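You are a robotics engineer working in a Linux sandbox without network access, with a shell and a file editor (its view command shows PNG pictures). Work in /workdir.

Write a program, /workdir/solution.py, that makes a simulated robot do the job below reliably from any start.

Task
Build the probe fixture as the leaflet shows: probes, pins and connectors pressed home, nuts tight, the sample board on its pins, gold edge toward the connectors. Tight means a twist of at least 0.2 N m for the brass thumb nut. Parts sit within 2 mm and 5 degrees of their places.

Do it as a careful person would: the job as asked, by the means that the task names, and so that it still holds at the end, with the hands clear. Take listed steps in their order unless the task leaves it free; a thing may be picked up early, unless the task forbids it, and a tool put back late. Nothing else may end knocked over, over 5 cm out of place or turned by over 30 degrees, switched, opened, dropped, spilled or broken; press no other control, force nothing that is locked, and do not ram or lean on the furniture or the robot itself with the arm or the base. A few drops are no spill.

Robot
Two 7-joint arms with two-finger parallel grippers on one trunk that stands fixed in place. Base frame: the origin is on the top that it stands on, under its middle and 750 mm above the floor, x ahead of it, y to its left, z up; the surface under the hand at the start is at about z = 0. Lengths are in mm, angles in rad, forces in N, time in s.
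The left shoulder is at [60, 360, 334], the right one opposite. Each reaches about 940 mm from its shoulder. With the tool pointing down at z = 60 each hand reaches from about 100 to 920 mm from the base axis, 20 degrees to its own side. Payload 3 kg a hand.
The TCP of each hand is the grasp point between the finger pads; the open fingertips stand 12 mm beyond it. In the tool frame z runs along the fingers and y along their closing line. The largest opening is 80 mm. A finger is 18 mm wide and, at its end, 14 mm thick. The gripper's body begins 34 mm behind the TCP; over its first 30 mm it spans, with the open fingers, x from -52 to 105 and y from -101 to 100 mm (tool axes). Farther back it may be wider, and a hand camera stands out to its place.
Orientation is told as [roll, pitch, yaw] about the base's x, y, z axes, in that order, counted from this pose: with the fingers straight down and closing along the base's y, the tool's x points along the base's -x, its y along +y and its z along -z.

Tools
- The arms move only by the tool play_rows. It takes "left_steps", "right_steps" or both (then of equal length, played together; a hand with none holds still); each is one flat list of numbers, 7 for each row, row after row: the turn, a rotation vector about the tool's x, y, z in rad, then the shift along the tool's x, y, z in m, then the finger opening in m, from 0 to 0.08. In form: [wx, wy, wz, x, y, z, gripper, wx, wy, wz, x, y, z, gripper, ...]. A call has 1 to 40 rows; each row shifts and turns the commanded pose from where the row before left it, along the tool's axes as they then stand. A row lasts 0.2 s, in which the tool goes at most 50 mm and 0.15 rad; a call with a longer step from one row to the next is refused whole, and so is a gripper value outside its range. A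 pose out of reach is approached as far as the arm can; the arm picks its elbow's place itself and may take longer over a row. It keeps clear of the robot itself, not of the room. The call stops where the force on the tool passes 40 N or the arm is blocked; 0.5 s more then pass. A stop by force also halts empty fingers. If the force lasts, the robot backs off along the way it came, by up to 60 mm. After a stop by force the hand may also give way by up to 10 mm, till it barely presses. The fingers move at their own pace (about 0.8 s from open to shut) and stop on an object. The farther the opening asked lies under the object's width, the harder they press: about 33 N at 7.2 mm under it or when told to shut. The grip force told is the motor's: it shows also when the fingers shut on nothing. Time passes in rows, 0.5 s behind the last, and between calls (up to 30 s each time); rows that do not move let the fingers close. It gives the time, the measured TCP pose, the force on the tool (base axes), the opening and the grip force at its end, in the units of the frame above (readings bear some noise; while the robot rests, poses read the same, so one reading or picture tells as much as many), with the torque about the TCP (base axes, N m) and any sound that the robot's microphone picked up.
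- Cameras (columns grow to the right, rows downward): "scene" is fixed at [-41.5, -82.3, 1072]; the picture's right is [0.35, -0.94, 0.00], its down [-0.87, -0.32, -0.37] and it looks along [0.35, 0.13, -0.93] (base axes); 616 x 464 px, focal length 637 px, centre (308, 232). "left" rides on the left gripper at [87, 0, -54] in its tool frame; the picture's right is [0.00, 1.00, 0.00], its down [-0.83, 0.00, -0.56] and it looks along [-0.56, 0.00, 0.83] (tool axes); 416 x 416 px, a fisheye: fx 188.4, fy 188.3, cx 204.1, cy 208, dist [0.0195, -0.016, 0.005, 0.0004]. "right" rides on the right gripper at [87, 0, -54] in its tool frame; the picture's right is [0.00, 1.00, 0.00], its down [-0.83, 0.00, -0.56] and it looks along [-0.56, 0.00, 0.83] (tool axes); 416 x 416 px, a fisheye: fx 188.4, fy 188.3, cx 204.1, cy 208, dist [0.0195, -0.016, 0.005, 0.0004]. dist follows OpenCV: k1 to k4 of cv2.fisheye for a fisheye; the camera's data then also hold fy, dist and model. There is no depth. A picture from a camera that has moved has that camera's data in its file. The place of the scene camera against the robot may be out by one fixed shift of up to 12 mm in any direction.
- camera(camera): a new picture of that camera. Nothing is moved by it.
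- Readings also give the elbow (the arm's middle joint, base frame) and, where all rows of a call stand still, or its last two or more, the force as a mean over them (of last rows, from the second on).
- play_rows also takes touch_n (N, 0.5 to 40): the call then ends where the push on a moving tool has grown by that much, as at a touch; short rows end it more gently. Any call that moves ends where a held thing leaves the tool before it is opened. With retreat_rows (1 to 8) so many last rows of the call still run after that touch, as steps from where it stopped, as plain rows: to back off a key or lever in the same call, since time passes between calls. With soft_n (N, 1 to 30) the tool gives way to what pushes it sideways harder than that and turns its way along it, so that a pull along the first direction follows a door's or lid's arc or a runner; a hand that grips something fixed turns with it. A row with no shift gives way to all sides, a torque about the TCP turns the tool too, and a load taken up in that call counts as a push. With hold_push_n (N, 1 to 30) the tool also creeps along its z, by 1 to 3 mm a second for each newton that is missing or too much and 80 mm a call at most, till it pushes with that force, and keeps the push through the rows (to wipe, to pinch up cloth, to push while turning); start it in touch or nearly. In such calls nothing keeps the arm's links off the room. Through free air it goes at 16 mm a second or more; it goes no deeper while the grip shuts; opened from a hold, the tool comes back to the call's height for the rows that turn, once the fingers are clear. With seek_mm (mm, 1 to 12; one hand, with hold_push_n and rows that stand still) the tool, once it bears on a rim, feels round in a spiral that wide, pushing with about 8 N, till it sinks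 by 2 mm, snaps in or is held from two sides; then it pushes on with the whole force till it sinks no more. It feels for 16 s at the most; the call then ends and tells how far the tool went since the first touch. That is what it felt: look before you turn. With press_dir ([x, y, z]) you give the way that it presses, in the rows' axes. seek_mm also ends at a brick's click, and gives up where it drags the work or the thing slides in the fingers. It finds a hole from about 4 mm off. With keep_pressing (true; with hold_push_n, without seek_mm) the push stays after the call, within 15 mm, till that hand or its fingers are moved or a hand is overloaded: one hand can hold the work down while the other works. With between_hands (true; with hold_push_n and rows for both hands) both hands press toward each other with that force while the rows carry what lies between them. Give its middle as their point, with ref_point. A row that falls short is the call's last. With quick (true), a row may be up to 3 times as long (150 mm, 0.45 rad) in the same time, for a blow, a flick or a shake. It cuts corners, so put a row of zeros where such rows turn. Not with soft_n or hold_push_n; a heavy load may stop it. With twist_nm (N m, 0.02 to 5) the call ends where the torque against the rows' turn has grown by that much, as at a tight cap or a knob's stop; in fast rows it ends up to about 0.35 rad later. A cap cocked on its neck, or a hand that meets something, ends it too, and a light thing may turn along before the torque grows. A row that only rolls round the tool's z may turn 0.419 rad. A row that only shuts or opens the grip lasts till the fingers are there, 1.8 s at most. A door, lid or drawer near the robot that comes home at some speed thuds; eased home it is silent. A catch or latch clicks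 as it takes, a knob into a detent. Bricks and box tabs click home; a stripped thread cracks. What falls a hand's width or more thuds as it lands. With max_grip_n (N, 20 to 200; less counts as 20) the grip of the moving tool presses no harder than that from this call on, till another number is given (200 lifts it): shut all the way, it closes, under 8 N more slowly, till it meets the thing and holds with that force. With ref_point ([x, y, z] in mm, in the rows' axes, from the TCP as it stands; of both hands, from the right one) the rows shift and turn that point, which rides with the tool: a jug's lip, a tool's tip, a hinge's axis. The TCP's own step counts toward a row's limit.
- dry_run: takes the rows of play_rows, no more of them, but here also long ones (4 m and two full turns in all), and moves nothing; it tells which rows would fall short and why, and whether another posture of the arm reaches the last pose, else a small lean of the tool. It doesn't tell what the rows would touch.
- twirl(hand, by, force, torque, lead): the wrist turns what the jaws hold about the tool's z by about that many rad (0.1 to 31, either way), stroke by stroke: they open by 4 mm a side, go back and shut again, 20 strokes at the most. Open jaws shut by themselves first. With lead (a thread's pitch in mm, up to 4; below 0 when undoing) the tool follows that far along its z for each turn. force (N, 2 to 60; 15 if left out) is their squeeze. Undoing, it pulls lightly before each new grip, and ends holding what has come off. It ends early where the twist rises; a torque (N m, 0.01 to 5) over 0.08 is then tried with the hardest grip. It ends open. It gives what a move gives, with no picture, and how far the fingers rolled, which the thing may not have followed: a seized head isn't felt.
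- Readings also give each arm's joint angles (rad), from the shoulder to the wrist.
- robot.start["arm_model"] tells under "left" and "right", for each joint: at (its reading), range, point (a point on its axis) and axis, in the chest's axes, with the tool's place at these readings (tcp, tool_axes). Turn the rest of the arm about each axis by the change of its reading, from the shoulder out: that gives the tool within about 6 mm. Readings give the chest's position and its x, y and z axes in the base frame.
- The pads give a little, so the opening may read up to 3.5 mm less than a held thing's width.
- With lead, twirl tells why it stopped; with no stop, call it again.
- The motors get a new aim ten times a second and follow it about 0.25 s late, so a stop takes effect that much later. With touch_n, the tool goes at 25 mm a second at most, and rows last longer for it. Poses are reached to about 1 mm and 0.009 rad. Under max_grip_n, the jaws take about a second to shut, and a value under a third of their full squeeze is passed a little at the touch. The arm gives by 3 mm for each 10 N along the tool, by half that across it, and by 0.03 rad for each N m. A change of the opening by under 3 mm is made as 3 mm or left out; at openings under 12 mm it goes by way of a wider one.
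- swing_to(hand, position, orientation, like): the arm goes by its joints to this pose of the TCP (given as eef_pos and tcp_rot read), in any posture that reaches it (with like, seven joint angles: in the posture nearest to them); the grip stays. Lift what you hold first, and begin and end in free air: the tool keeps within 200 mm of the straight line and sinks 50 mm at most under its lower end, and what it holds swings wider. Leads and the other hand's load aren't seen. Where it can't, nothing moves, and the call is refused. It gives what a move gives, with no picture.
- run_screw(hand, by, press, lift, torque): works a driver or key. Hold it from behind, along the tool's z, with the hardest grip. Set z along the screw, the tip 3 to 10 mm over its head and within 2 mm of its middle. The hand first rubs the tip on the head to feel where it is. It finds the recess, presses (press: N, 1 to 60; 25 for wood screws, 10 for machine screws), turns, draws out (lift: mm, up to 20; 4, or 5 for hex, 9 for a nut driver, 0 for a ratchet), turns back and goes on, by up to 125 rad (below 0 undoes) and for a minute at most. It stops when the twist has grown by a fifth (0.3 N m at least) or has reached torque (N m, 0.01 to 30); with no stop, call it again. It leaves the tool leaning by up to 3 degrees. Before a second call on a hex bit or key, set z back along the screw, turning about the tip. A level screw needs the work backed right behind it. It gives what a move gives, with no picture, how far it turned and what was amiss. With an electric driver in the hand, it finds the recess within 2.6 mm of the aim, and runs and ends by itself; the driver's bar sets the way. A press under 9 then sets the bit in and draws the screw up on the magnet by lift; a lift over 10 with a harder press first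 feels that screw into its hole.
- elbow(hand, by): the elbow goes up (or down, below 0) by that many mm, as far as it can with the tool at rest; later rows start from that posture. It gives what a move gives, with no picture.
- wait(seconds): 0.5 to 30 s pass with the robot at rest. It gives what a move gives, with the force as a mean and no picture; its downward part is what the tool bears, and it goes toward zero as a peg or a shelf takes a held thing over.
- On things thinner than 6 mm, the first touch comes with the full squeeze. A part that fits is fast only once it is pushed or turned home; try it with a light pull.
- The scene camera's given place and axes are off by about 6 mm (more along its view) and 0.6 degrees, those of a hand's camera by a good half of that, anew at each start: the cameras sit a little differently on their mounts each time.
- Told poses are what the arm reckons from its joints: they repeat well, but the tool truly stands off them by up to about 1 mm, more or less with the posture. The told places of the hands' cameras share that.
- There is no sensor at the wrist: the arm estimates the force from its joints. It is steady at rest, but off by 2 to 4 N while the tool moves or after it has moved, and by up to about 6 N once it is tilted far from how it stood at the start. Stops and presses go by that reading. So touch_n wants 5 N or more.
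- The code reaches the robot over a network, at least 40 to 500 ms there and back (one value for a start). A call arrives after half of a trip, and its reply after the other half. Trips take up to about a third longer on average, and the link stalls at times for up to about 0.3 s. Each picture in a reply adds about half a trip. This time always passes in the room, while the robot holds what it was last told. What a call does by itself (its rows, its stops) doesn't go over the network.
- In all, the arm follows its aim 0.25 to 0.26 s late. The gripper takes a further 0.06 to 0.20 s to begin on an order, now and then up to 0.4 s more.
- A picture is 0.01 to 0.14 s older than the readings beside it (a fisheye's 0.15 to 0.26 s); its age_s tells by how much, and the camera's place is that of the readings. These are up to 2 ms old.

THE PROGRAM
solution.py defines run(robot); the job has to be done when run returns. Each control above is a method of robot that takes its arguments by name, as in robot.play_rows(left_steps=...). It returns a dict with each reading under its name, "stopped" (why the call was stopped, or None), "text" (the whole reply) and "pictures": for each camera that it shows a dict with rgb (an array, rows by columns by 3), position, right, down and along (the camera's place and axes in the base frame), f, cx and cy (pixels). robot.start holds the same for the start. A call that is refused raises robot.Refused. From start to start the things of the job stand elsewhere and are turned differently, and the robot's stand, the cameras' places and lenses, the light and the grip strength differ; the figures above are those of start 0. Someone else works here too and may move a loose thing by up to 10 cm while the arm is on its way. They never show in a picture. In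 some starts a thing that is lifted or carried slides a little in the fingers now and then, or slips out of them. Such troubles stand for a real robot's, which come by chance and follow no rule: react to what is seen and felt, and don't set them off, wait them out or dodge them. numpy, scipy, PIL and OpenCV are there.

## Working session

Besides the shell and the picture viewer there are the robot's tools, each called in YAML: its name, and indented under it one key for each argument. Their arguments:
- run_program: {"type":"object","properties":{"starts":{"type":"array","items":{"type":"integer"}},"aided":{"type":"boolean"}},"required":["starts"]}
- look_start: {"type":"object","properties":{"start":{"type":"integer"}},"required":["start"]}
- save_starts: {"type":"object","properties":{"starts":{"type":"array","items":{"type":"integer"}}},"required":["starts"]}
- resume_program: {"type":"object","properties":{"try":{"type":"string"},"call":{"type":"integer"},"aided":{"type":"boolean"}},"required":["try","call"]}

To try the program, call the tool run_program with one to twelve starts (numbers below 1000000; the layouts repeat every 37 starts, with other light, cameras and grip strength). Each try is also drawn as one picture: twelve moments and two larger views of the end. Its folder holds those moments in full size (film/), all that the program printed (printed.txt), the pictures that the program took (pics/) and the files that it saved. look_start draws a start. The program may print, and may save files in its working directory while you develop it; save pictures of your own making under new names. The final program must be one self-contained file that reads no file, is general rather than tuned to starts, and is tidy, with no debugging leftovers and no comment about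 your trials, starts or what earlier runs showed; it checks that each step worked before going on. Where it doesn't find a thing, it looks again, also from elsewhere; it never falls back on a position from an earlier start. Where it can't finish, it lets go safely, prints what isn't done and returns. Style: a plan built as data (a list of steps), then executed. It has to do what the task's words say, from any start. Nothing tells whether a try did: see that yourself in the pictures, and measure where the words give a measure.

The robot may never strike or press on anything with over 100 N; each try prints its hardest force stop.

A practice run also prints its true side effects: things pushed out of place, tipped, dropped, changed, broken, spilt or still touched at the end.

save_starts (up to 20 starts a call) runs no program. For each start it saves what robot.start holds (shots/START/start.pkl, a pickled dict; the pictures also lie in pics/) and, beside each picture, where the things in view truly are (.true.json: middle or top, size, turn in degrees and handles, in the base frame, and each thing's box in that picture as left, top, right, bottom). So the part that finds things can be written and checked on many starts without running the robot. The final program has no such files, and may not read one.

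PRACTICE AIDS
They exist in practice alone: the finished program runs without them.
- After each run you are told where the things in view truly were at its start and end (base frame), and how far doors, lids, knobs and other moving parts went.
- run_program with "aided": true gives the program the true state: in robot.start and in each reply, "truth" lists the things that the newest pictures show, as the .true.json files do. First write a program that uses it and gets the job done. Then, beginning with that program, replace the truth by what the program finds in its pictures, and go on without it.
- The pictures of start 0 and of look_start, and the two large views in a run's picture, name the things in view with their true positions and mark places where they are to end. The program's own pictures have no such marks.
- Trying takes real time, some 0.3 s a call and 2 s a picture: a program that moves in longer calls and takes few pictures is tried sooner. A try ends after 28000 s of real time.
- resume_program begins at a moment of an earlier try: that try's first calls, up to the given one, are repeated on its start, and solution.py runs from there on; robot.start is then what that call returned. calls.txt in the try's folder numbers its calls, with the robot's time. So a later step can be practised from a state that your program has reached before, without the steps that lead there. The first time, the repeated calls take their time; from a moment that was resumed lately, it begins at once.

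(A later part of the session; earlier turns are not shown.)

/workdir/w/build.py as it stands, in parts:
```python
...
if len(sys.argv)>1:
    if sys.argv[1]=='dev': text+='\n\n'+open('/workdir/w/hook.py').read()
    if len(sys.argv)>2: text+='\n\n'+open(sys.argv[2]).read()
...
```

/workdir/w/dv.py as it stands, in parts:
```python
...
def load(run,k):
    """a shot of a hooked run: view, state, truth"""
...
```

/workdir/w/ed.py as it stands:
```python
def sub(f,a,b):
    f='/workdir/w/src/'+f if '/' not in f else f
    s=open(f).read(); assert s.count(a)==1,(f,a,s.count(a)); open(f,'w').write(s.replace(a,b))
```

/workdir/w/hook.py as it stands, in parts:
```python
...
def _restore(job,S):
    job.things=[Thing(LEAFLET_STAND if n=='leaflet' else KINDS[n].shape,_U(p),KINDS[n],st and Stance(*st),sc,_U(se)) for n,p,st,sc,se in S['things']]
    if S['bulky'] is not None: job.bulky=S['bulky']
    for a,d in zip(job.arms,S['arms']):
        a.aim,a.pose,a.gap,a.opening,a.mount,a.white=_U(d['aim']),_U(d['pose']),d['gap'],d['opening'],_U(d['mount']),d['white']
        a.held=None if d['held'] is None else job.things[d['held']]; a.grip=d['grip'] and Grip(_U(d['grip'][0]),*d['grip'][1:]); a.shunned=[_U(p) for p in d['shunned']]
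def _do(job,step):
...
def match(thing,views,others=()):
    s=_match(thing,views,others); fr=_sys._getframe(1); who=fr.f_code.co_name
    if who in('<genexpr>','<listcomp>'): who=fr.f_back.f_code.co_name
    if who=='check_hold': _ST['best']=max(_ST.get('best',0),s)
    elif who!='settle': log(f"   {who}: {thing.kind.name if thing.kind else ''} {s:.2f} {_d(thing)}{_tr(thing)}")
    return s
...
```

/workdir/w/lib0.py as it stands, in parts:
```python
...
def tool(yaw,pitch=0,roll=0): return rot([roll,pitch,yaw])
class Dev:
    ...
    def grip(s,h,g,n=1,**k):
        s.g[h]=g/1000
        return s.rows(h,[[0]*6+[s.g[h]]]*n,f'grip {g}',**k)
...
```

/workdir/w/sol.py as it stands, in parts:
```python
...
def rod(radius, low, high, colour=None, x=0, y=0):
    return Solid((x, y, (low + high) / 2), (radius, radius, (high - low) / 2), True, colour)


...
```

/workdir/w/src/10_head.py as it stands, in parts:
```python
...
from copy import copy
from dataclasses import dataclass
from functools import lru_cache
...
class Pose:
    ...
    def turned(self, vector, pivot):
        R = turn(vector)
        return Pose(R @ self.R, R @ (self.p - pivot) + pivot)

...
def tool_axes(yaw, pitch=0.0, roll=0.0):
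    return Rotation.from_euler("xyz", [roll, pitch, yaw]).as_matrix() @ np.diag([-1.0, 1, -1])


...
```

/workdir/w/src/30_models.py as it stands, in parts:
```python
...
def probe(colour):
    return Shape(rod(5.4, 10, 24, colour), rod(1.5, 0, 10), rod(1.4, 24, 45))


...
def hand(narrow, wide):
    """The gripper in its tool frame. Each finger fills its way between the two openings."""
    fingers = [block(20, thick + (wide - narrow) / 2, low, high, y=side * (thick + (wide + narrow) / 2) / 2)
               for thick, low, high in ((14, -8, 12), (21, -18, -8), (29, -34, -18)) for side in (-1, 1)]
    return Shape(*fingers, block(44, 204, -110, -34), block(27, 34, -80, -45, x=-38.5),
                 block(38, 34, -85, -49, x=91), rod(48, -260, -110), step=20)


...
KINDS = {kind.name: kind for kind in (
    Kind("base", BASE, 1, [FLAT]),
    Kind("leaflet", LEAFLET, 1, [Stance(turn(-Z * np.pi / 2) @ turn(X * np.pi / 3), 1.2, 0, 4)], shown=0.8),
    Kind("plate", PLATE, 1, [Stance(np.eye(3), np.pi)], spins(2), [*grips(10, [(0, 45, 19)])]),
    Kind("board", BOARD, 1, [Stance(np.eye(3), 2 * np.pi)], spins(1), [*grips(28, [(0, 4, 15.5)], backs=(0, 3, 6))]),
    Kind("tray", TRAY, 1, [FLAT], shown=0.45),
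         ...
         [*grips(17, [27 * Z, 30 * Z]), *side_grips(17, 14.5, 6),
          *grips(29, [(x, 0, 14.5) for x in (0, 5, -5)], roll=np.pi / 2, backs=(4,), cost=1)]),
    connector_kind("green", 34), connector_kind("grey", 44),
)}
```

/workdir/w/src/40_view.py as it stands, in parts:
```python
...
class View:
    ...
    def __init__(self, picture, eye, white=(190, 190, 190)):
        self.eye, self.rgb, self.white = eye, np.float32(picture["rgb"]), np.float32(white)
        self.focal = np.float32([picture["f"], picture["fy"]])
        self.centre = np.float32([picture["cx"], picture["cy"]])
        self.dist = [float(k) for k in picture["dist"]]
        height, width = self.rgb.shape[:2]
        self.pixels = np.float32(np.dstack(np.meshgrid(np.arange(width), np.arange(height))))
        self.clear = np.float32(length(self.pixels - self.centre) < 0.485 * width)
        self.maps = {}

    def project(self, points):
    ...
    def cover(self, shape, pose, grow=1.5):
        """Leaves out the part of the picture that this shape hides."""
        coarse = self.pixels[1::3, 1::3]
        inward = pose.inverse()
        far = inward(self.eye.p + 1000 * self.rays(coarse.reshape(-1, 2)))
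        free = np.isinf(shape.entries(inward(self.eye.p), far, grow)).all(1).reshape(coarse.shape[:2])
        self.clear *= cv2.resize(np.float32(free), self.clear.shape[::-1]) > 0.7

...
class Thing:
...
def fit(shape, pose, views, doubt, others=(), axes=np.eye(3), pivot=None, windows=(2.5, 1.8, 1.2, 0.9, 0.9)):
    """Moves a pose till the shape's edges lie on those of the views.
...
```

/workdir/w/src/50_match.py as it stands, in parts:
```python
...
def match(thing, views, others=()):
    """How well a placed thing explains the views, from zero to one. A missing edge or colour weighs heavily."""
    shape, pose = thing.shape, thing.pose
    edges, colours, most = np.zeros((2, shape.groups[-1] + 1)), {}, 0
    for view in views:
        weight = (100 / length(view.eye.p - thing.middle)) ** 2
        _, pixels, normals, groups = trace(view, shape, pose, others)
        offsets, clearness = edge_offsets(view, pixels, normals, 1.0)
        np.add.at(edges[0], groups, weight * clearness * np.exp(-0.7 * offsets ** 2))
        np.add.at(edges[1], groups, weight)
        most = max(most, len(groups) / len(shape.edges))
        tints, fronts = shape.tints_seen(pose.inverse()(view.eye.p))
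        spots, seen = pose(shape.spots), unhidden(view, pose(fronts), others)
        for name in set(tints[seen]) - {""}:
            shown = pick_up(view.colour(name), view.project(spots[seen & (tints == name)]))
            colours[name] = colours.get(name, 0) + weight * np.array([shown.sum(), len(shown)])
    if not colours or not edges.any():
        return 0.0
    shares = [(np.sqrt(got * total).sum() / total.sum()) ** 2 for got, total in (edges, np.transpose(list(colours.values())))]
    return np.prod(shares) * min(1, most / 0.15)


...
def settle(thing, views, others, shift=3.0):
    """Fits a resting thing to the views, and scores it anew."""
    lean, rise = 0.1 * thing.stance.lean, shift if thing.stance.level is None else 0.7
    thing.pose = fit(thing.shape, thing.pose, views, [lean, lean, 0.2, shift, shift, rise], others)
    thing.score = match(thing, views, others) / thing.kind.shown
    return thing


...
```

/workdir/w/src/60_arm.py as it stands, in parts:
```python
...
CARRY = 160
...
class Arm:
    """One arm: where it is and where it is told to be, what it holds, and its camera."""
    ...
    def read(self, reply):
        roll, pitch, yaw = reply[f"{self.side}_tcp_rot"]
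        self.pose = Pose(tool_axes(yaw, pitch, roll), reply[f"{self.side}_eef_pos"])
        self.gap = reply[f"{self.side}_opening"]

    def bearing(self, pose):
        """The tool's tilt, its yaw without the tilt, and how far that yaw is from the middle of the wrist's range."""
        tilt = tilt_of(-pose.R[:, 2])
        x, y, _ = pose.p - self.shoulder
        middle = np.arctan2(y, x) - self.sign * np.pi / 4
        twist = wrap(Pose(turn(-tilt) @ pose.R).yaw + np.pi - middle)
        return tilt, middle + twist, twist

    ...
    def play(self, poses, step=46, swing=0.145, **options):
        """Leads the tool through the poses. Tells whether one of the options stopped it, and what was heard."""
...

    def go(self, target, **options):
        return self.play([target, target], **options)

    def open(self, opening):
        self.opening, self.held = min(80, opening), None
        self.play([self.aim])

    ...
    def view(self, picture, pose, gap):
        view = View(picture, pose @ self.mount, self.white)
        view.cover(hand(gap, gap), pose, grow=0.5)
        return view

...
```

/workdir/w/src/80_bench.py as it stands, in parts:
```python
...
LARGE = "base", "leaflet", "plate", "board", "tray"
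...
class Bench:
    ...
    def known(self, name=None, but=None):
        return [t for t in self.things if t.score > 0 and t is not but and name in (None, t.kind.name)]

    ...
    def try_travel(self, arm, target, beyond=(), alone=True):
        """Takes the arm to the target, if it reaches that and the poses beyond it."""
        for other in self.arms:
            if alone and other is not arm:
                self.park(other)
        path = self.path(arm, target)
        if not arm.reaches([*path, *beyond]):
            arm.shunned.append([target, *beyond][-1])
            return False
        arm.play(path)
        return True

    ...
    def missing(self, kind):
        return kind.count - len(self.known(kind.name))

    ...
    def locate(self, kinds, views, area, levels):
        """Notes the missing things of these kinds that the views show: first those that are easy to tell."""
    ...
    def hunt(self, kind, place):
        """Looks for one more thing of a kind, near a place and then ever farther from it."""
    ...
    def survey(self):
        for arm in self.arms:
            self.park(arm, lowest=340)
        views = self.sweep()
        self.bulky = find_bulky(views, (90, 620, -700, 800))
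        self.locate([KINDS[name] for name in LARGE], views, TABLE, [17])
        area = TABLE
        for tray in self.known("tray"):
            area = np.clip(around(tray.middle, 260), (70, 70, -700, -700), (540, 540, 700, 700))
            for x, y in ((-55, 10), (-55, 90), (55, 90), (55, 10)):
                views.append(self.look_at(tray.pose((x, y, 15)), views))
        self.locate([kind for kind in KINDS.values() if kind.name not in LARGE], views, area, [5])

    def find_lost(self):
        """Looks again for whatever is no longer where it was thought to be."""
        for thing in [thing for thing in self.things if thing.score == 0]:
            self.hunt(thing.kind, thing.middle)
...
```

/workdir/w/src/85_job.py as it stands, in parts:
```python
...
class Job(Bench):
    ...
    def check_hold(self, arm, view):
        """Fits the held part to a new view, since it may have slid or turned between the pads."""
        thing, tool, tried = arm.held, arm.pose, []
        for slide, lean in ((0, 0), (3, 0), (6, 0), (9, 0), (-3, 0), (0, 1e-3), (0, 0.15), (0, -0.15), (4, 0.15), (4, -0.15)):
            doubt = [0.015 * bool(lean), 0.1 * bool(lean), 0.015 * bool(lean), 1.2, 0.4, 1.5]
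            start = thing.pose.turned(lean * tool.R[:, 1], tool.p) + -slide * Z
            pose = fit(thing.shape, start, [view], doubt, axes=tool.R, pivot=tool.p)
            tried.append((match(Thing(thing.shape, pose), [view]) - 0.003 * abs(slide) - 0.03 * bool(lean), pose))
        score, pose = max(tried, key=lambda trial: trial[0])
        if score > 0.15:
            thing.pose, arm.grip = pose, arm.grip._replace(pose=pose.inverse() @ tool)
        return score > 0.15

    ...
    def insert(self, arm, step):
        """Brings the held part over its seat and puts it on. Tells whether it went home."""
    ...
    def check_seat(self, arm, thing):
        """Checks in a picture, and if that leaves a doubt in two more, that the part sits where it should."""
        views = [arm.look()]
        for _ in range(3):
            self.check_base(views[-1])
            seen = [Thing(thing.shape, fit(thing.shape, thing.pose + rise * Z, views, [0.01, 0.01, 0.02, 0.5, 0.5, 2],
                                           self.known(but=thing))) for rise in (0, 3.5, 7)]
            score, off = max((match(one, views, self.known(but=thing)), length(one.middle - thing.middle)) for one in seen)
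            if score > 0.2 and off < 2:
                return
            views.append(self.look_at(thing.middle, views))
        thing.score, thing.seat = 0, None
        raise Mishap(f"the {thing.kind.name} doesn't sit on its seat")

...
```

View /workdir/w/m.png

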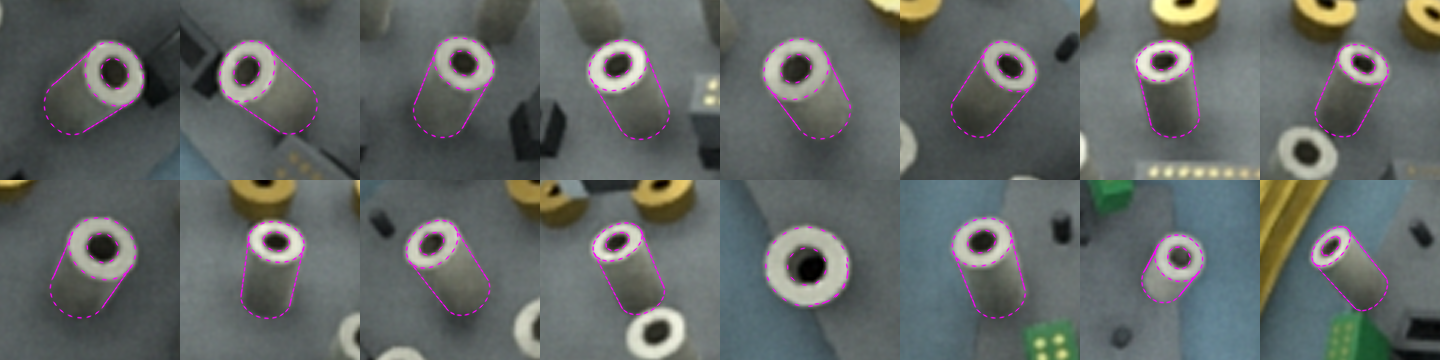

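```bash
cd /workdir/w; cat > e.py <<'EOF'
from ed import sub
sub('30_models.py','''backs=(4,), cost=1)]),
    connector_kind''','''backs=(4,), cost=1)], shown=0.7),
    connector_kind''')
sub('30_models.py','rod(1.5, 0, 10), rod(1.4, 24, 45))','rod(1.5, 1.2, 10), rod(1.4, 24, 44))')
sub('40_view.py','''        self.maps = {}
''','''        self.maps, self.bare = {}, self
''')
sub('40_view.py','''        """Leaves out the part of the picture that this shape hides."""
        coarse =''','''        """Leaves out the part of the picture that this shape hides; the whole is kept as bare."""
        self.bare = copy(self)
        coarse =''')
sub('40_view.py','self.clear *= cv2.resize(np.float32(free), self.clear.shape[::-1]) > 0.7','self.clear = self.clear * (cv2.resize(np.float32(free), self.clear.shape[::-1]) > 0.7)')
sub('50_match.py','''    return np.prod(shares) * min(1, most / 0.15)''','''    return np.prod(shares) * min(1, most / 0.15) / thing.kind.shown''')
sub('50_match.py','''    thing.score = match(thing, views, others) / thing.kind.shown''','''    thing.score = match(thing, views, others)''')
sub('60_arm.py','''        self.gap = reply[f"{self.side}_opening"]
''','''        self.gap, self.joints = reply[f"{self.side}_opening"], reply[f"{self.side}_joint angles"]
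''')
sub('60_arm.py','''    def go(self, target, **options):''','''    def unwind(self, height):
        """Rises, and brings the elbow back over the line from the shoulder to the hand."""
        self.play([self.aim + max(0, height - self.aim.p[2]) * Z])
        _, yaw, twist = self.bearing(self.aim)
        like = np.array(self.joints) * [0, 1, 0, 1, 1, 1, 0]
        like[[0, 6]] = self.sign * np.array([twist - yaw, twist]) - np.pi / 4
        angles = Rotation.from_matrix(self.aim.R @ tool_axes(0)).as_euler("xyz")
        try:
            self.read(self.robot.swing_to(hand=self.side, position=self.aim.p.tolist(), orientation=angles.tolist(), like=like.tolist()))
        except self.robot.Refused as refusal:
            print(f"The {self.side} arm keeps its posture: {refusal}")

    def go(self, target, **options):''')
sub('80_bench.py','''        path = self.path(arm, target)
        if not arm.reaches''','''        if abs(arm.joints[2]) > 0.6:
            arm.unwind(CARRY)
        path = self.path(arm, target)
        if not arm.reaches''')
sub('80_bench.py','''        self.locate([kind for kind in KINDS.values() if kind.name not in LARGE], views, area, [5])
''','''        self.locate([kind for kind in KINDS.values() if kind.name not in LARGE], views, area, [5])
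        for kind in KINDS.values():
            while kind.grips and self.missing(kind):
                self.hunt(kind, self.known("tray")[0].pose((0, 70, 0)) if self.known("tray") else (350, -100))
''')
sub('85_job.py','''        thing, tool, tried = arm.held, arm.pose, []
        for slide, lean in ((0, 0), (3, 0), (6, 0), (9, 0), (-3, 0), (0, 1e-3), (0, 0.15), (0, -0.15), (4, 0.15), (4, -0.15)):
            doubt = [0.015 * bool(lean), 0.1 * bool(lean), 0.015 * bool(lean), 1.2, 0.4, 1.5]
            start = thing.pose.turned(lean * tool.R[:, 1], tool.p) + -slide * Z
            pose = fit(thing.shape, start, [view], doubt, axes=tool.R, pivot=tool.p)
            tried.append((match(Thing(thing.shape, pose), [view]) - 0.003 * abs(slide) - 0.03 * bool(lean), pose))
''','''        thing, tool, tried = arm.held, arm.pose, []
        views, fingers = [view.bare], [Thing(hand(arm.grip.width + 1, arm.grip.width + 1), tool)]
        for slide in (0, 3, 6, 9, -3):
            doubt = [0, 0, 0, 0.2, 0.3, 2] if thing.kind.round else [0.01, 0.02, 0.01, 1, 0.4, 2]
            pose = fit(thing.shape, thing.pose + -slide * Z, views, doubt, fingers, tool.R, tool.p)
            tried.append((match(replace(thing, pose=pose), views, fingers) - 0.003 * abs(slide), pose))
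''')
sub('10_head.py','import dataclass','import dataclass, replace')
sub('85_job.py','''            seen = [Thing(thing.shape, fit(thing.shape, thing.pose + rise * Z, views, [0.01, 0.01, 0.02, 0.5, 0.5, 2],
                                           self.known(but=thing))) for rise in (0, 3.5, 7)]''','''            seen = [replace(thing, pose=fit(thing.shape, thing.pose + rise * Z, views, [0.01, 0.01, 0.02, 0.5, 0.5, 2],
                                            self.known(but=thing))) for rise in (0, 3.5, 7)]''')
sub('/workdir/w/hook.py',"a.held=None if","a.joints=[0]*7; a.held=None if")
EOF
python3 e.py && python3 build.py dev && python3 - <<'EOF'
import sys; sys.path.insert(0,'/workdir/w')
from dv import *
import types
st=pickle.load(open('/workdir/shots/0/start.pkl','rb'))
for side in ('left','right'):
    a=Arm(types.SimpleNamespace(start=st),side); _,yaw,tw=a.bearing(a.aim)
    print(a.joints, a.sign*np.array([tw-yaw,tw])-np.pi/4, Rotation.from_matrix(a.aim.R@tool_axes(0)).as_euler('xyz'))
EOF
cd /workdir; python3 w/tab.py | cut -c1-420 | head -37
```

```text
[0.274, 0.077, 0.077, 2.126, -0.007, 0.939, 0.356] [0.35062443 0.35062443] [0. 0. 0.]
[-0.14, -0.129, 0.007, 2.443, 0.0, 0.827, -0.133] [-0.13327267 -0.13127267] [ 0.     0.    -0.002]
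0 fixbas(316, 130, 40) y-172; gresamboa(332, 311, 28) y6; grecon(423, -89, 25) y-92 z11; guipla(403, 441, 25) y-176 t9 z0
1 fixbas(315, 165, 40) y-90; gresamboa(294, 349, 28) y-3; grecon(427, -40, 25) y-90 z11; guipla(212, 491, 24) y11 t8 z0
2 fixbas(315, 165, 40) y-90; gresamboa(298, 360, 28) y3; grecon(405, 5, 14) y-109 t90 z7; guipla(252, 497, 27) y171 z17
3 fixbas(308, 106, 40) y158; gresamboa(287, 301, 28) y8; grecon(392, -114, 21) y85 z7; guipla(227, 432, 27) y-1 z17; whispa(468, -115, 8) y90 t90 z0
4 fixbas(264, 196, 40) y178; gresamboa(319, 351, 28) y-3; grecon(427, -40, 25) y-90 z11; guipla(300, 492, 27) y-13 z17
5 fixbas(250, 174, 40) y162; gresamboa(287, 377, 28) y7; grecon(427, -46, 25) y-95 z11; guipla(272, 487, 27) y7 z17
6 fixbas(300, 184, 40) y171; gresamboa(335, 404, 28) y0; grecon(427, 10, 25) y-90 z11; guipla(417, 543, 25) y-20 t8 z0; whispa(396, -155, 8) y3 t90 z-3
7 fixbas(280, 182, 40) y-162; gresamboa(311, 366, 28) y3; grecon(427, -40, 25) y-90 z11; guipla(385, 480, 25) y-168 t8 z0
8 fixbas(315, 215, 40) y-90; gresamboa(332, 408, 28) y-2; grecon(427, 10, 25) y-90 z11; guipla(409, 570, 25) y-3 t17 z0
9 fixbas(315, 115, 40) y-90; gresamboa(336, 301, 28) y2; grecon(369, -174, 14) y102 t90 z7; guipla(404, 434, 26) y159 t9 z0; whispa(387, -244, 8) y-177 t90 z0
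10 fixbas(282, 215, 40) y19; gresamboa(280, 433, 28) y5; grecon(402, -69, 14) y68 t90 z7; guipla(271, 544, 27) y5 z17
11 fixbas(276, 165, 40) y-100; gresamboa(324, 374, 28) y-4; grecon(427, -40, 25) y-90 z11; guipla(332, 485, 27) y-4 z17
12 fixbas(361, 107, 40) y99; gresamboa(264, 312, 28) y-9; grecon(427, -90, 25) y-90 z11; guipla(231, 423, 26) y167 t5 z7; whispa(439, -259, 8) y4 t90 z0
13 fixbas(234, 163, 40) y76; gresamboa(327, 379, 28) y-4; grecon(427, -40, 25) y-90 z11; guipla(271, 492, 27) y-3 z17; whispa(260, -209, 8) y4 t90 z0
14 fixbas(315, 165, 40) y-90; gresamboa(315, 367, 28) y15; grecon(431, -38, 25) y-89 z11; guipla(249, 492, 27) y-162 z17
15 fixbas(315, 115, 40) y-90; gresamboa(322, 318, 28) y7; grecon(427, -90, 25) y-90 z11; guipla(235, 476, 24) y-178 t16 z0
16 fixbas(271, 163, 40) y161; gresamboa(320, 383, 28) y-1; grecon(427, -40, 25) y-90 z11; guipla(323, 494, 27) y-1 z17; whispa(192, -151, 8) y-97 t90 z-3
17 fixbas(235, 163, 40) y83; gresamboa(327, 360, 28) y4; grecon(402, -82, 21) y35 z7; guipla(319, 471, 27) y4 z17; whispa(130, -160, 15) y-65 z0; whispa(459, -206, 8) y26 t90 z0
18 fixbas(248, 64, 40) y-165; gresamboa(325, 249, 28) y0; grecon(387, -131, 21) y143 z7; guipla(333, 394, 27) y-13 z17; whispa(442, -309, 8) y24 t90 z-3
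19 fixbas(315, 215, 40) y-90; gresamboa(318, 399, 28) y-7; grecon(401, -4, 25) y1 z11; guipla(278, 559, 26) y175 t5 z7; whispa(414, -155, 8) y-2 t90 z0
20 fixbas(315, 165, 40) y-90; gresamboa(278, 381, 28) y11; grecon(458, -16, 9) y-92 t100 z0; guipla(275, 518, 27) y-2 z17; whispa(470, -93, 8) y-89 t90 z0
21 fixbas(221, 30, 40) y174; gresamboa(283, 249, 28) y4; grecon(443, -93, 21) y57 z7; guipla(335, 373, 26) y-169 t5 z7
22 fixbas(343, 177, 40) y-174; gresamboa(331, 352, 28) y-2; grecon(330, -165, 21) y-27 z7; guipla(276, 493, 26) y169 t5 z7
23 fixbas(233, 69, 40) y157; gresamboa(331, 269, 28) y1; grecon(427, -140, 25) y-90 z11; guipla(391, 397, 27) y0 z17; whispa(192, -277, 8) y93 t90 z-3
24 fixbas(223, 61, 40) y-14; gresamboa(304, 281, 28) y-1; grecon(427, -140, 25) y-90 z11; guipla(305, 392, 27) y-1 z17
25 fixbas(264, 140, 40) y175; gresamboa(327, 379, 28) y-5; grecon(427, -40, 25) y-90 z11; guipla(241, 512, 23) y-177 t7 z0; whispa(374, -207, 8) y177 t90 z-3
26 fixbas(260, -151, 40) y16; gresamboa(295, 63, 28) y-6; grecon(419, -290, 21) y-96 z7; guipla(234, 178, 26) y-180 t9 z0
27 fixbas(324, 184, 40) y-11; gresamboa(316, 387, 28) y-5; grecon(458, -77, 12) y-165 t93 z0; guipla(325, 497, 27) y-5 z17
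28 fixbas(313, 149, 40) y1; gresamboa(295, 354, 28) y-7; grecon(364, -50, 21) y11 z7; guipla(406, 483, 24) y0 t8 z0
29 fixbas(289, 146, 40) y-168; gresamboa(344, 384, 28) y8; grecon(427, -40, 25) y-90 z11; guipla(273, 492, 26) y15 t5 z7
30 fixbas(224, 168, 40) y145; gresamboa(281, 399, 28) y-2; grecon(461, -17, 11) y110 t102 z0; guipla(285, 510, 27) y-2 z17; whispa(192, -193, 8) y92 t90 z-3
31 fixbas(315, 165, 40) y-90; gresamboa(261, 370, 28) y-9; grecon(427, -40, 25) y-90 z11; guipla(279, 479, 27) y-9 z17
32 fixbas(254, 166, 40) y-150; gresamboa(335, 354, 28) y0; grecon(427, -40, 25) y-90 z11; guipla(406, 491, 26) y-20 t9 z0; whispa(193, -185, 8) y-88 t90 z-3
33 fixbas(315, 215, 40) y-90; gresamboa(295, 412, 28) y7; grecon(427, 10, 25) y-90 z11; guipla(282, 523, 27) y7 z17
34 fixbas(270, 196, 40) y-175; gresamboa(290, 372, 28) y-8; grecon(427, -40, 25) y-90 z11; guipla(306, 482, 27) y-8 z17
35 fixbas(278, 150, 40) y-96; gresamboa(261, 356, 28) y-7; grecon(427, -40, 25) y-90 z11; guipla(283, 489, 27) y12 z17; whispa(377, -209, 8) y-179 t90 z-3
36 fixbas(236, 162, 40) y-154; gresamboa(283, 373, 28) y4; grecon(427, -40, 25) y-90 z11; guipla(275, 483, 27) y4 z17
```

run_program:
  starts: [0,1,9,24,26]
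  aided: true

```text
start 0: the program ran to its end; ended at 683 s after 377 calls; force stops 1, the hardest at 41 N; side effects: none; picture: runs/017_start0/film.png
truly, at the start (base frame, mm): fixture base middle [316.0, 130.0, 40.0], turned -172.0 degrees; white spacer middle [412.0, -135.0, 22.0], turned 73.0 degrees; white spacer middle [377.0, -108.0, 22.0], turned -92.0 degrees; white spacer middle [375.0, -158.0, 22.0], turned -92.0 degrees; white spacer middle [398.0, -227.0, 22.0], turned -39.0 degrees; guide plate middle [403.0, 441.0, 25.0], turned -176.0 degrees; green sample board middle [332.0, 311.0, 28.0], turned 6.0 degrees; red probe middle [237.0, -153.0, 32.0], turned -92.0 degrees; blue probe middle [240.0, -53.0, 32.0], turned -92.0 degrees; red probe middle [283.0, -155.0, 32.0], turned -92.0 degrees; blue probe middle [239.0, -103.0, 32.0], turned -92.0 degrees; blue probe middle [285.0, -105.0, 32.0], turned -92.0 degrees; red probe middle [286.0, -55.0, 32.0], turned -92.0 degrees; locating pin middle [235.0, -203.0, 38.0], turned -92.0 degrees; locating pin middle [281.0, -205.0, 38.0], turned -92.0 degrees; grey connector middle [423.0, -89.0, 25.0], turned -92.0 degrees
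truly, at the end (base frame, mm): fixture base middle [316.0, 130.0, 40.0], turned -172.0 degrees; white spacer middle [412.0, -135.0, 22.0], turned 73.0 degrees; white spacer middle [376.0, -108.0, 22.0], turned -92.0 degrees; white spacer middle [375.0, -158.0, 22.0], turned -92.0 degrees; white spacer middle [398.0, -227.0, 22.0], turned -39.0 degrees; guide plate middle [403.0, 441.0, 25.0], turned -176.0 degrees; green sample board middle [332.0, 311.0, 28.0], turned 6.0 degrees; red probe middle [289.0, 123.0, 59.0], turned -113.0 degrees; blue probe middle [316.0, 127.0, 59.0], turned -6.0 degrees; red probe middle [293.0, 89.0, 59.0], turned -52.0 degrees; blue probe middle [321.0, 93.0, 59.0], turned -156.0 degrees; blue probe middle [349.0, 97.0, 59.0], turned -19.0 degrees; red probe middle [344.0, 131.0, 59.0], turned -22.0 degrees; locating pin middle [372.0, 118.0, 65.0], turned -127.0 degrees; locating pin middle [150.0, 12.0, 6.0], turned -21.0 degrees; grey connector middle [423.0, -89.0, 25.0], turned -92.0 degrees
put the pin at (-56, 20): the pin doesn't sit on its seat.
put the pin at (-56, 20): the left arm didn't get there: stopped in row 4 (left hand): the force on the tool passed its limit at 41 N (the readings are from after the stop); the commanded pose is now the measured one.
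put the pin at (-56, 20): the pin didn't go home.
put the pin at (-56, 20): the right arm doesn't reach the place in that posture.
put the pin at (-56, 20): the pin isn't where it was.
put the pin at (-56, 20): no hand reaches a place to look from.
put the pin at (-56, 20): no hand reaches a place to look from.
put the pin at (-56, 20): no hand reaches a place to look from.
Stopped, because it failed again and again. Not done: put the pin at (-56, 20); put the pin at (56, 20); put the grey connector at (-45, -66); put the green connector at (45, -66); put the spacer at (-86, -18); put the spacer at (86, 58); put the spacer at (86, -18); put the spacer at (-86, 58); put the plate at (0, 20); put the nut at (-86, -18); tighten the nut at (-86, -18); put the nut at (86, 58); tighten the nut at (86, 58); put the nut at (86, -18); tighten the nut at (86, -18); put the nut at (-86, 58); tighten the nut at (-86, 58); put the board at (0, 20).

start 1: the program ran to its end; ended at 949 s after 464 calls; force stops 1, the hardest at 40 N; side effects: none; picture: runs/017_start1/film.png
truly, at the start (base frame, mm): fixture base middle [315.0, 165.0, 40.0], turned -90.0 degrees; white spacer middle [379.0, -24.0, 22.0], turned -84.0 degrees; white spacer middle [343.0, -62.0, 22.0], turned -163.0 degrees; white spacer middle [381.0, -110.0, 22.0], turned -90.0 degrees; white spacer middle [381.0, -160.0, 22.0], turned -90.0 degrees; guide plate middle [212.0, 491.0, 24.0], turned 11.0 degrees; green sample board middle [294.0, 349.0, 28.0], turned -3.0 degrees; red probe middle [243.0, -110.0, 32.0], turned -90.0 degrees; blue probe middle [243.0, -10.0, 32.0], turned -90.0 degrees; red probe middle [289.0, -110.0, 32.0], turned -90.0 degrees; blue probe middle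 [243.0, -60.0, 32.0], turned -90.0 degrees; blue probe middle [289.0, -60.0, 32.0], turned -90.0 degrees; red probe middle [289.0, -10.0, 32.0], turned -90.0 degrees; locating pin middle [243.0, -160.0, 38.0], turned -90.0 degrees; locating pin middle [289.0, -160.0, 38.0], turned -90.0 degrees; grey connector middle [427.0, -40.0, 25.0], turned -90.0 degrees
truly, at the end (base frame, mm): fixture base middle [315.0, 165.0, 40.0], turned -90.0 degrees; white spacer middle [379.0, -24.0, 22.0], turned -84.0 degrees; white spacer middle [343.0, -62.0, 22.0], turned -163.0 degrees; white spacer middle [381.0, -110.0, 22.0], turned -90.0 degrees; white spacer middle [381.0, -160.0, 22.0], turned -90.0 degrees; guide plate middle [212.0, 491.0, 24.0], turned 11.0 degrees; green sample board middle [294.0, 349.0, 28.0], turned -3.0 degrees; red probe middle [318.0, 137.0, 59.0], turned -126.0 degrees; blue probe middle [318.0, 165.0, 59.0], turned -105.0 degrees; red probe middle [352.0, 137.0, 59.0], turned 15.0 degrees; blue probe middle [352.0, 193.0, 59.0], turned -44.0 degrees; blue probe middle [352.0, 165.0, 59.0], turned -105.0 degrees; red probe middle [318.0, 193.0, 59.0], turned -120.0 degrees; locating pin middle [115.0, 105.0, 6.0], turned -19.0 degrees; locating pin middle [210.0, 64.0, 6.0], turned 178.0 degrees; grey connector middle [427.0, -40.0, 25.0], turned -90.0 degrees
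put the pin at (-56, 20): the pin didn't go home.
put the pin at (-56, 20): the pin didn't go home.
put the pin at (-56, 20): the pin didn't go home.
put the pin at (-56, 20): no hand reaches a place to look from.
put the pin at (-56, 20): the pin isn't where it was.
put the pin at (-56, 20): no hand reaches a place to look from.
put the pin at (-56, 20): the pin isn't where it was.
put the pin at (-56, 20): no hand reaches a place to look from.
Stopped, because it failed again and again. Not done: put the pin at (-56, 20); put the pin at (56, 20); put the grey connector at (-45, -66); put the green connector at (45, -66); put the spacer at (-86, -18); put the spacer at (86, 58); put the spacer at (86, -18); put the spacer at (-86, 58); put the plate at (0, 20); put the nut at (-86, -18); tighten the nut at (-86, -18); put the nut at (86, 58); tighten the nut at (86, 58); put the nut at (86, -18); tighten the nut at (86, -18); put the nut at (-86, 58); tighten the nut at (-86, 58); put the board at (0, 20).

start 9: the program ran to its end; ended at 1641 s after 711 calls; force stops 0; side effects: none; picture: runs/017_start9/film.png
truly, at the start (base frame, mm): fixture base middle [315.0, 115.0, 40.0], turned -90.0 degrees; white spacer middle [416.0, -41.0, 22.0], turned -18.0 degrees; white spacer middle [362.0, -53.0, 22.0], turned 13.0 degrees; white spacer middle [424.0, -138.0, 22.0], turned -60.0 degrees; white spacer middle [387.0, -244.0, 8.0], turned -177.0 degrees; guide plate middle [404.0, 434.0, 26.0], turned 159.0 degrees; green sample board middle [336.0, 301.0, 28.0], turned 2.0 degrees; red probe middle [245.0, -158.0, 32.0], turned -86.0 degrees; blue probe middle [239.0, -58.0, 32.0], turned -86.0 degrees; red probe middle [291.0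, -155.0, 32.0], turned -86.0 degrees; blue probe middle [242.0, -108.0, 32.0], turned -86.0 degrees; blue probe middle [288.0, -105.0, 32.0], turned -86.0 degrees; red probe middle [285.0, -55.0, 32.0], turned -86.0 degrees; locating pin middle [248.0, -208.0, 38.0], turned -86.0 degrees; locating pin middle [294.0, -205.0, 38.0], turned -86.0 degrees; grey connector middle [369.0, -174.0, 14.0], turned 102.0 degrees
truly, at the end (base frame, mm): fixture base middle [315.0, 115.0, 40.0], turned -90.0 degrees; white spacer middle [415.0, -41.0, 22.0], turned -18.0 degrees; white spacer middle [361.0, -53.0, 22.0], turned 13.0 degrees; white spacer middle [424.0, -138.0, 22.0], turned -60.0 degrees; white spacer middle [387.0, -244.0, 8.0], turned -177.0 degrees; guide plate middle [404.0, 434.0, 26.0], turned 159.0 degrees; green sample board middle [336.0, 301.0, 28.0], turned 2.0 degrees; red probe middle [352.0, 87.0, 59.0], turned -75.0 degrees; blue probe middle [318.0, 115.0, 59.0], turned -75.0 degrees; red probe middle [318.0, 87.0, 59.0], turned -45.0 degrees; blue probe middle [352.0, 143.0, 59.0], turned -109.0 degrees; blue probe middle [352.0, 115.0, 59.0], turned -43.0 degrees; red probe middle [318.0, 143.0, 59.0], turned -14.0 degrees; locating pin middle [115.0, 59.0, 6.0], turned 41.0 degrees; locating pin middle [153.0, 56.0, 6.0], turned -28.0 degrees; grey connector middle [369.0, -175.0, 14.0], turned 102.0 degrees
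put the red probe at (28, 3): the red probe didn't go home.
put the pin at (-56, 20): the pin didn't go home.
put the pin at (-56, 20): no hand reaches a place to look from.
put the pin at (-56, 20): no hand reaches a place to look from.
put the pin at (-56, 20): no hand reaches a place to look from.
put the pin at (-56, 20): the pin didn't go home.
put the pin at (-56, 20): the pin didn't go home.
put the pin at (-56, 20): the fingers didn't get hold of the pin.
put the pin at (-56, 20): the right arm doesn't reach the place in that posture.
Stopped, because it failed again and again. Not done: put the pin at (-56, 20); put the pin at (56, 20); put the grey connector at (-45, -66); put the green connector at (45, -66); put the spacer at (-86, -18); put the spacer at (86, 58); put the spacer at (86, -18); put the spacer at (-86, 58); put the plate at (0, 20); put the nut at (-86, -18); tighten the nut at (-86, -18); put the nut at (86, 58); tighten the nut at (86, 58); put the nut at (86, -18); tighten the nut at (86, -18); put the nut at (-86, 58); tighten the nut at (-86, 58); put the board at (0, 20).

start 24: the program ran to its end; ended at 1223 s after 600 calls; force stops 0; side effects: none; picture: runs/017_start24/film.png
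truly, at the start (base frame, mm): fixture base middle [223.0, 61.0, 40.0], turned -14.0 degrees; white spacer middle [381.0, -110.0, 22.0], turned -90.0 degrees; white spacer middle [381.0, -160.0, 22.0], turned -90.0 degrees; white spacer middle [348.0, -210.0, 22.0], turned 48.0 degrees; white spacer middle [381.0, -260.0, 22.0], turned -90.0 degrees; guide plate middle [305.0, 392.0, 27.0], turned -1.0 degrees; green sample board middle [304.0, 281.0, 28.0], turned -1.0 degrees; red probe middle [243.0, -210.0, 32.0], turned -90.0 degrees; blue probe middle [243.0, -110.0, 32.0], turned -90.0 degrees; red probe middle [289.0, -210.0, 32.0], turned -90.0 degrees; blue probe middle [243.0, -160.0, 32.0], turned -90.0 degrees; blue probe middle [289.0, -160.0, 32.0], turned -90.0 degrees; red probe middle [289.0, -110.0, 32.0], turned -90.0 degrees; locating pin middle [243.0, -260.0, 38.0], turned -90.0 degrees; locating pin middle [289.0, -260.0, 38.0], turned -90.0 degrees; grey connector middle [427.0, -140.0, 25.0], turned -90.0 degrees
truly, at the end (base frame, mm): fixture base middle [223.0, 61.0, 40.0], turned -14.0 degrees; white spacer middle [381.0, -110.0, 22.0], turned -90.0 degrees; white spacer middle [381.0, -160.0, 22.0], turned -90.0 degrees; white spacer middle [348.0, -210.0, 22.0], turned 48.0 degrees; white spacer middle [381.0, -260.0, 22.0], turned -90.0 degrees; guide plate middle [305.0, 392.0, 27.0], turned -1.0 degrees; green sample board middle [304.0, 281.0, 28.0], turned -1.0 degrees; red probe middle [251.0, 57.0, 59.0], turned -149.0 degrees; blue probe middle [224.0, 64.0, 59.0], turned -163.0 degrees; red probe middle [259.0, 90.0, 59.0], turned -71.0 degrees; blue probe middle [232.0, 97.0, 59.0], turned 3.0 degrees; blue probe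 middle [205.0, 104.0, 59.0], turned -11.0 degrees; red probe middle [197.0, 71.0, 59.0], turned -104.0 degrees; locating pin middle [283.0, 67.0, 65.0], turned 20.0 degrees; locating pin middle [174.0, 95.0, 65.0], turned -150.0 degrees; grey connector middle [427.0, -140.0, 25.0], turned -90.0 degrees
put the pin at (-56, 20): the pin slipped out of the fingers.
put the pin at (56, 20): the pin doesn't sit on its seat.
The right arm keeps its posture: it found no way there; nothing moved
put the pin at (56, 20): the pin isn't where it was.
put the pin at (56, 20): no hand reaches a place to look from.
put the pin at (56, 20): no hand reaches a place to look from.
put the pin at (56, 20): no hand reaches a place to look from.
put the pin at (56, 20): no hand reaches a place to look from.
put the pin at (56, 20): the pin isn't where it was.
put the pin at (56, 20): no hand reaches a place to look from.
Stopped, because it failed again and again. Not done: put the pin at (56, 20); put the grey connector at (-45, -66); put the green connector at (45, -66); put the spacer at (-86, -18); put the spacer at (86, 58); put the spacer at (86, -18); put the spacer at (-86, 58); put the plate at (0, 20); put the nut at (-86, -18); tighten the nut at (-86, -18); put the nut at (86, 58); tighten the nut at (86, 58); put the nut at (86, -18); tighten the nut at (86, -18); put the nut at (-86, 58); tighten the nut at (-86, 58); put the board at (0, 20).

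start 26: the program ran to its end; ended at 322 s after 132 calls; force stops 0; side effects: none; picture: runs/017_start26/film.png
truly, at the start (base frame, mm): fixture base middle [260.0, -151.0, 40.0], turned 16.0 degrees; white spacer middle [381.0, -310.0, 22.0], turned -90.0 degrees; white spacer middle [391.0, -369.0, 22.0], turned -151.0 degrees; white spacer middle [382.0, -440.0, 22.0], turned -100.0 degrees; white spacer middle [432.0, -386.0, 22.0], turned 122.0 degrees; guide plate middle [234.0, 178.0, 26.0], turned -180.0 degrees; green sample board middle [295.0, 63.0, 28.0], turned -6.0 degrees; red probe middle [243.0, -410.0, 32.0], turned -90.0 degrees; blue probe middle [243.0, -310.0, 32.0], turned -90.0 degrees; red probe middle [289.0, -410.0, 32.0], turned -90.0 degrees; blue probe middle [243.0, -360.0, 32.0], turned -90.0 degrees; blue probe middle [289.0, -360.0, 32.0], turned -90.0 degrees; red probe middle [289.0, -310.0, 32.0], turned -90.0 degrees; locating pin middle [243.0, -460.0, 38.0], turned -90.0 degrees; locating pin middle [289.0, -460.0, 38.0], turned -90.0 degrees; grey connector middle [419.0, -290.0, 21.0], turned -96.0 degrees
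truly, at the end (base frame, mm): fixture base middle [260.0, -151.0, 40.0], turned 16.0 degrees; white spacer middle [381.0, -310.0, 22.0], turned -90.0 degrees; white spacer middle [391.0, -369.0, 22.0], turned -150.0 degrees; white spacer middle [382.0, -440.0, 22.0], turned -99.0 degrees; white spacer middle [432.0, -386.0, 22.0], turned 122.0 degrees; guide plate middle [234.0, 178.0, 26.0], turned -180.0 degrees; green sample board middle [295.0, 63.0, 28.0], turned -6.0 degrees; red probe middle [277.0, -107.0, 59.0], turned 16.0 degrees; blue probe middle [243.0, -310.0, 32.0], turned -90.0 degrees; red probe middle [286.0, -141.0, 59.0], turned -103.0 degrees; blue probe middle [243.0, -360.0, 32.0], turned -90.0 degrees; blue probe middle [289.0, -360.0, 32.0], turned -90.0 degrees; red probe middle [232.0, -156.0, 59.0], turned -73.0 degrees; locating pin middle [243.0, -460.0, 38.0], turned -90.0 degrees; locating pin middle [289.0, -460.0, 38.0], turned -90.0 degrees; grey connector middle [419.0, -290.0, 21.0], turned -96.0 degrees
put the red probe at (28, 3): the left arm doesn't reach the place in that posture.
put the red probe at (28, 3): the left arm doesn't reach the place in that posture.
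put the red probe at (28, 3): the left arm doesn't reach the place in that posture.
put the red probe at (28, 37): the left arm doesn't reach the place in that posture.
put the red probe at (28, 37): the left arm doesn't reach the place in that posture.
put the red probe at (28, 37): the left arm doesn't reach the place in that posture.
put the red probe at (28, 37): the left arm doesn't reach the place in that posture.
put the blue probe at (0, 3): the left arm doesn't reach the place in that posture.
put the blue probe at (0, 3): the left arm doesn't reach the place in that posture.
put the blue probe at (0, 3): the left arm doesn't reach the place in that posture.
put the blue probe at (0, 3): the left arm doesn't reach the place in that posture.
put the blue probe at (0, 3): the left arm doesn't reach the place in that posture.
put the blue probe at (0, 3): the left arm doesn't reach the place in that posture.
put the blue probe at (0, 3): the left arm doesn't reach the place in that posture.
put the blue probe at (0, 3): the left arm doesn't reach the place in that posture.
Stopped, because it failed again and again. Not done: put the blue probe at (0, 3); put the blue probe at (-28, 37); put the blue probe at (0, 37); put the pin at (-56, 20); put the pin at (56, 20); put the grey connector at (-45, -66); put the green connector at (45, -66); put the spacer at (-86, -18); put the spacer at (86, 58); put the spacer at (86, -18); put the spacer at (-86, 58); put the plate at (0, 20); put the nut at (-86, -18); tighten the nut at (-86, -18); put the nut at (86, 58); tighten the nut at (86, 58); put the nut at (86, -18); tighten the nut at (86, -18); put the nut at (-86, 58); tighten the nut at (-86, 58); put the board at (0, 20).
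```

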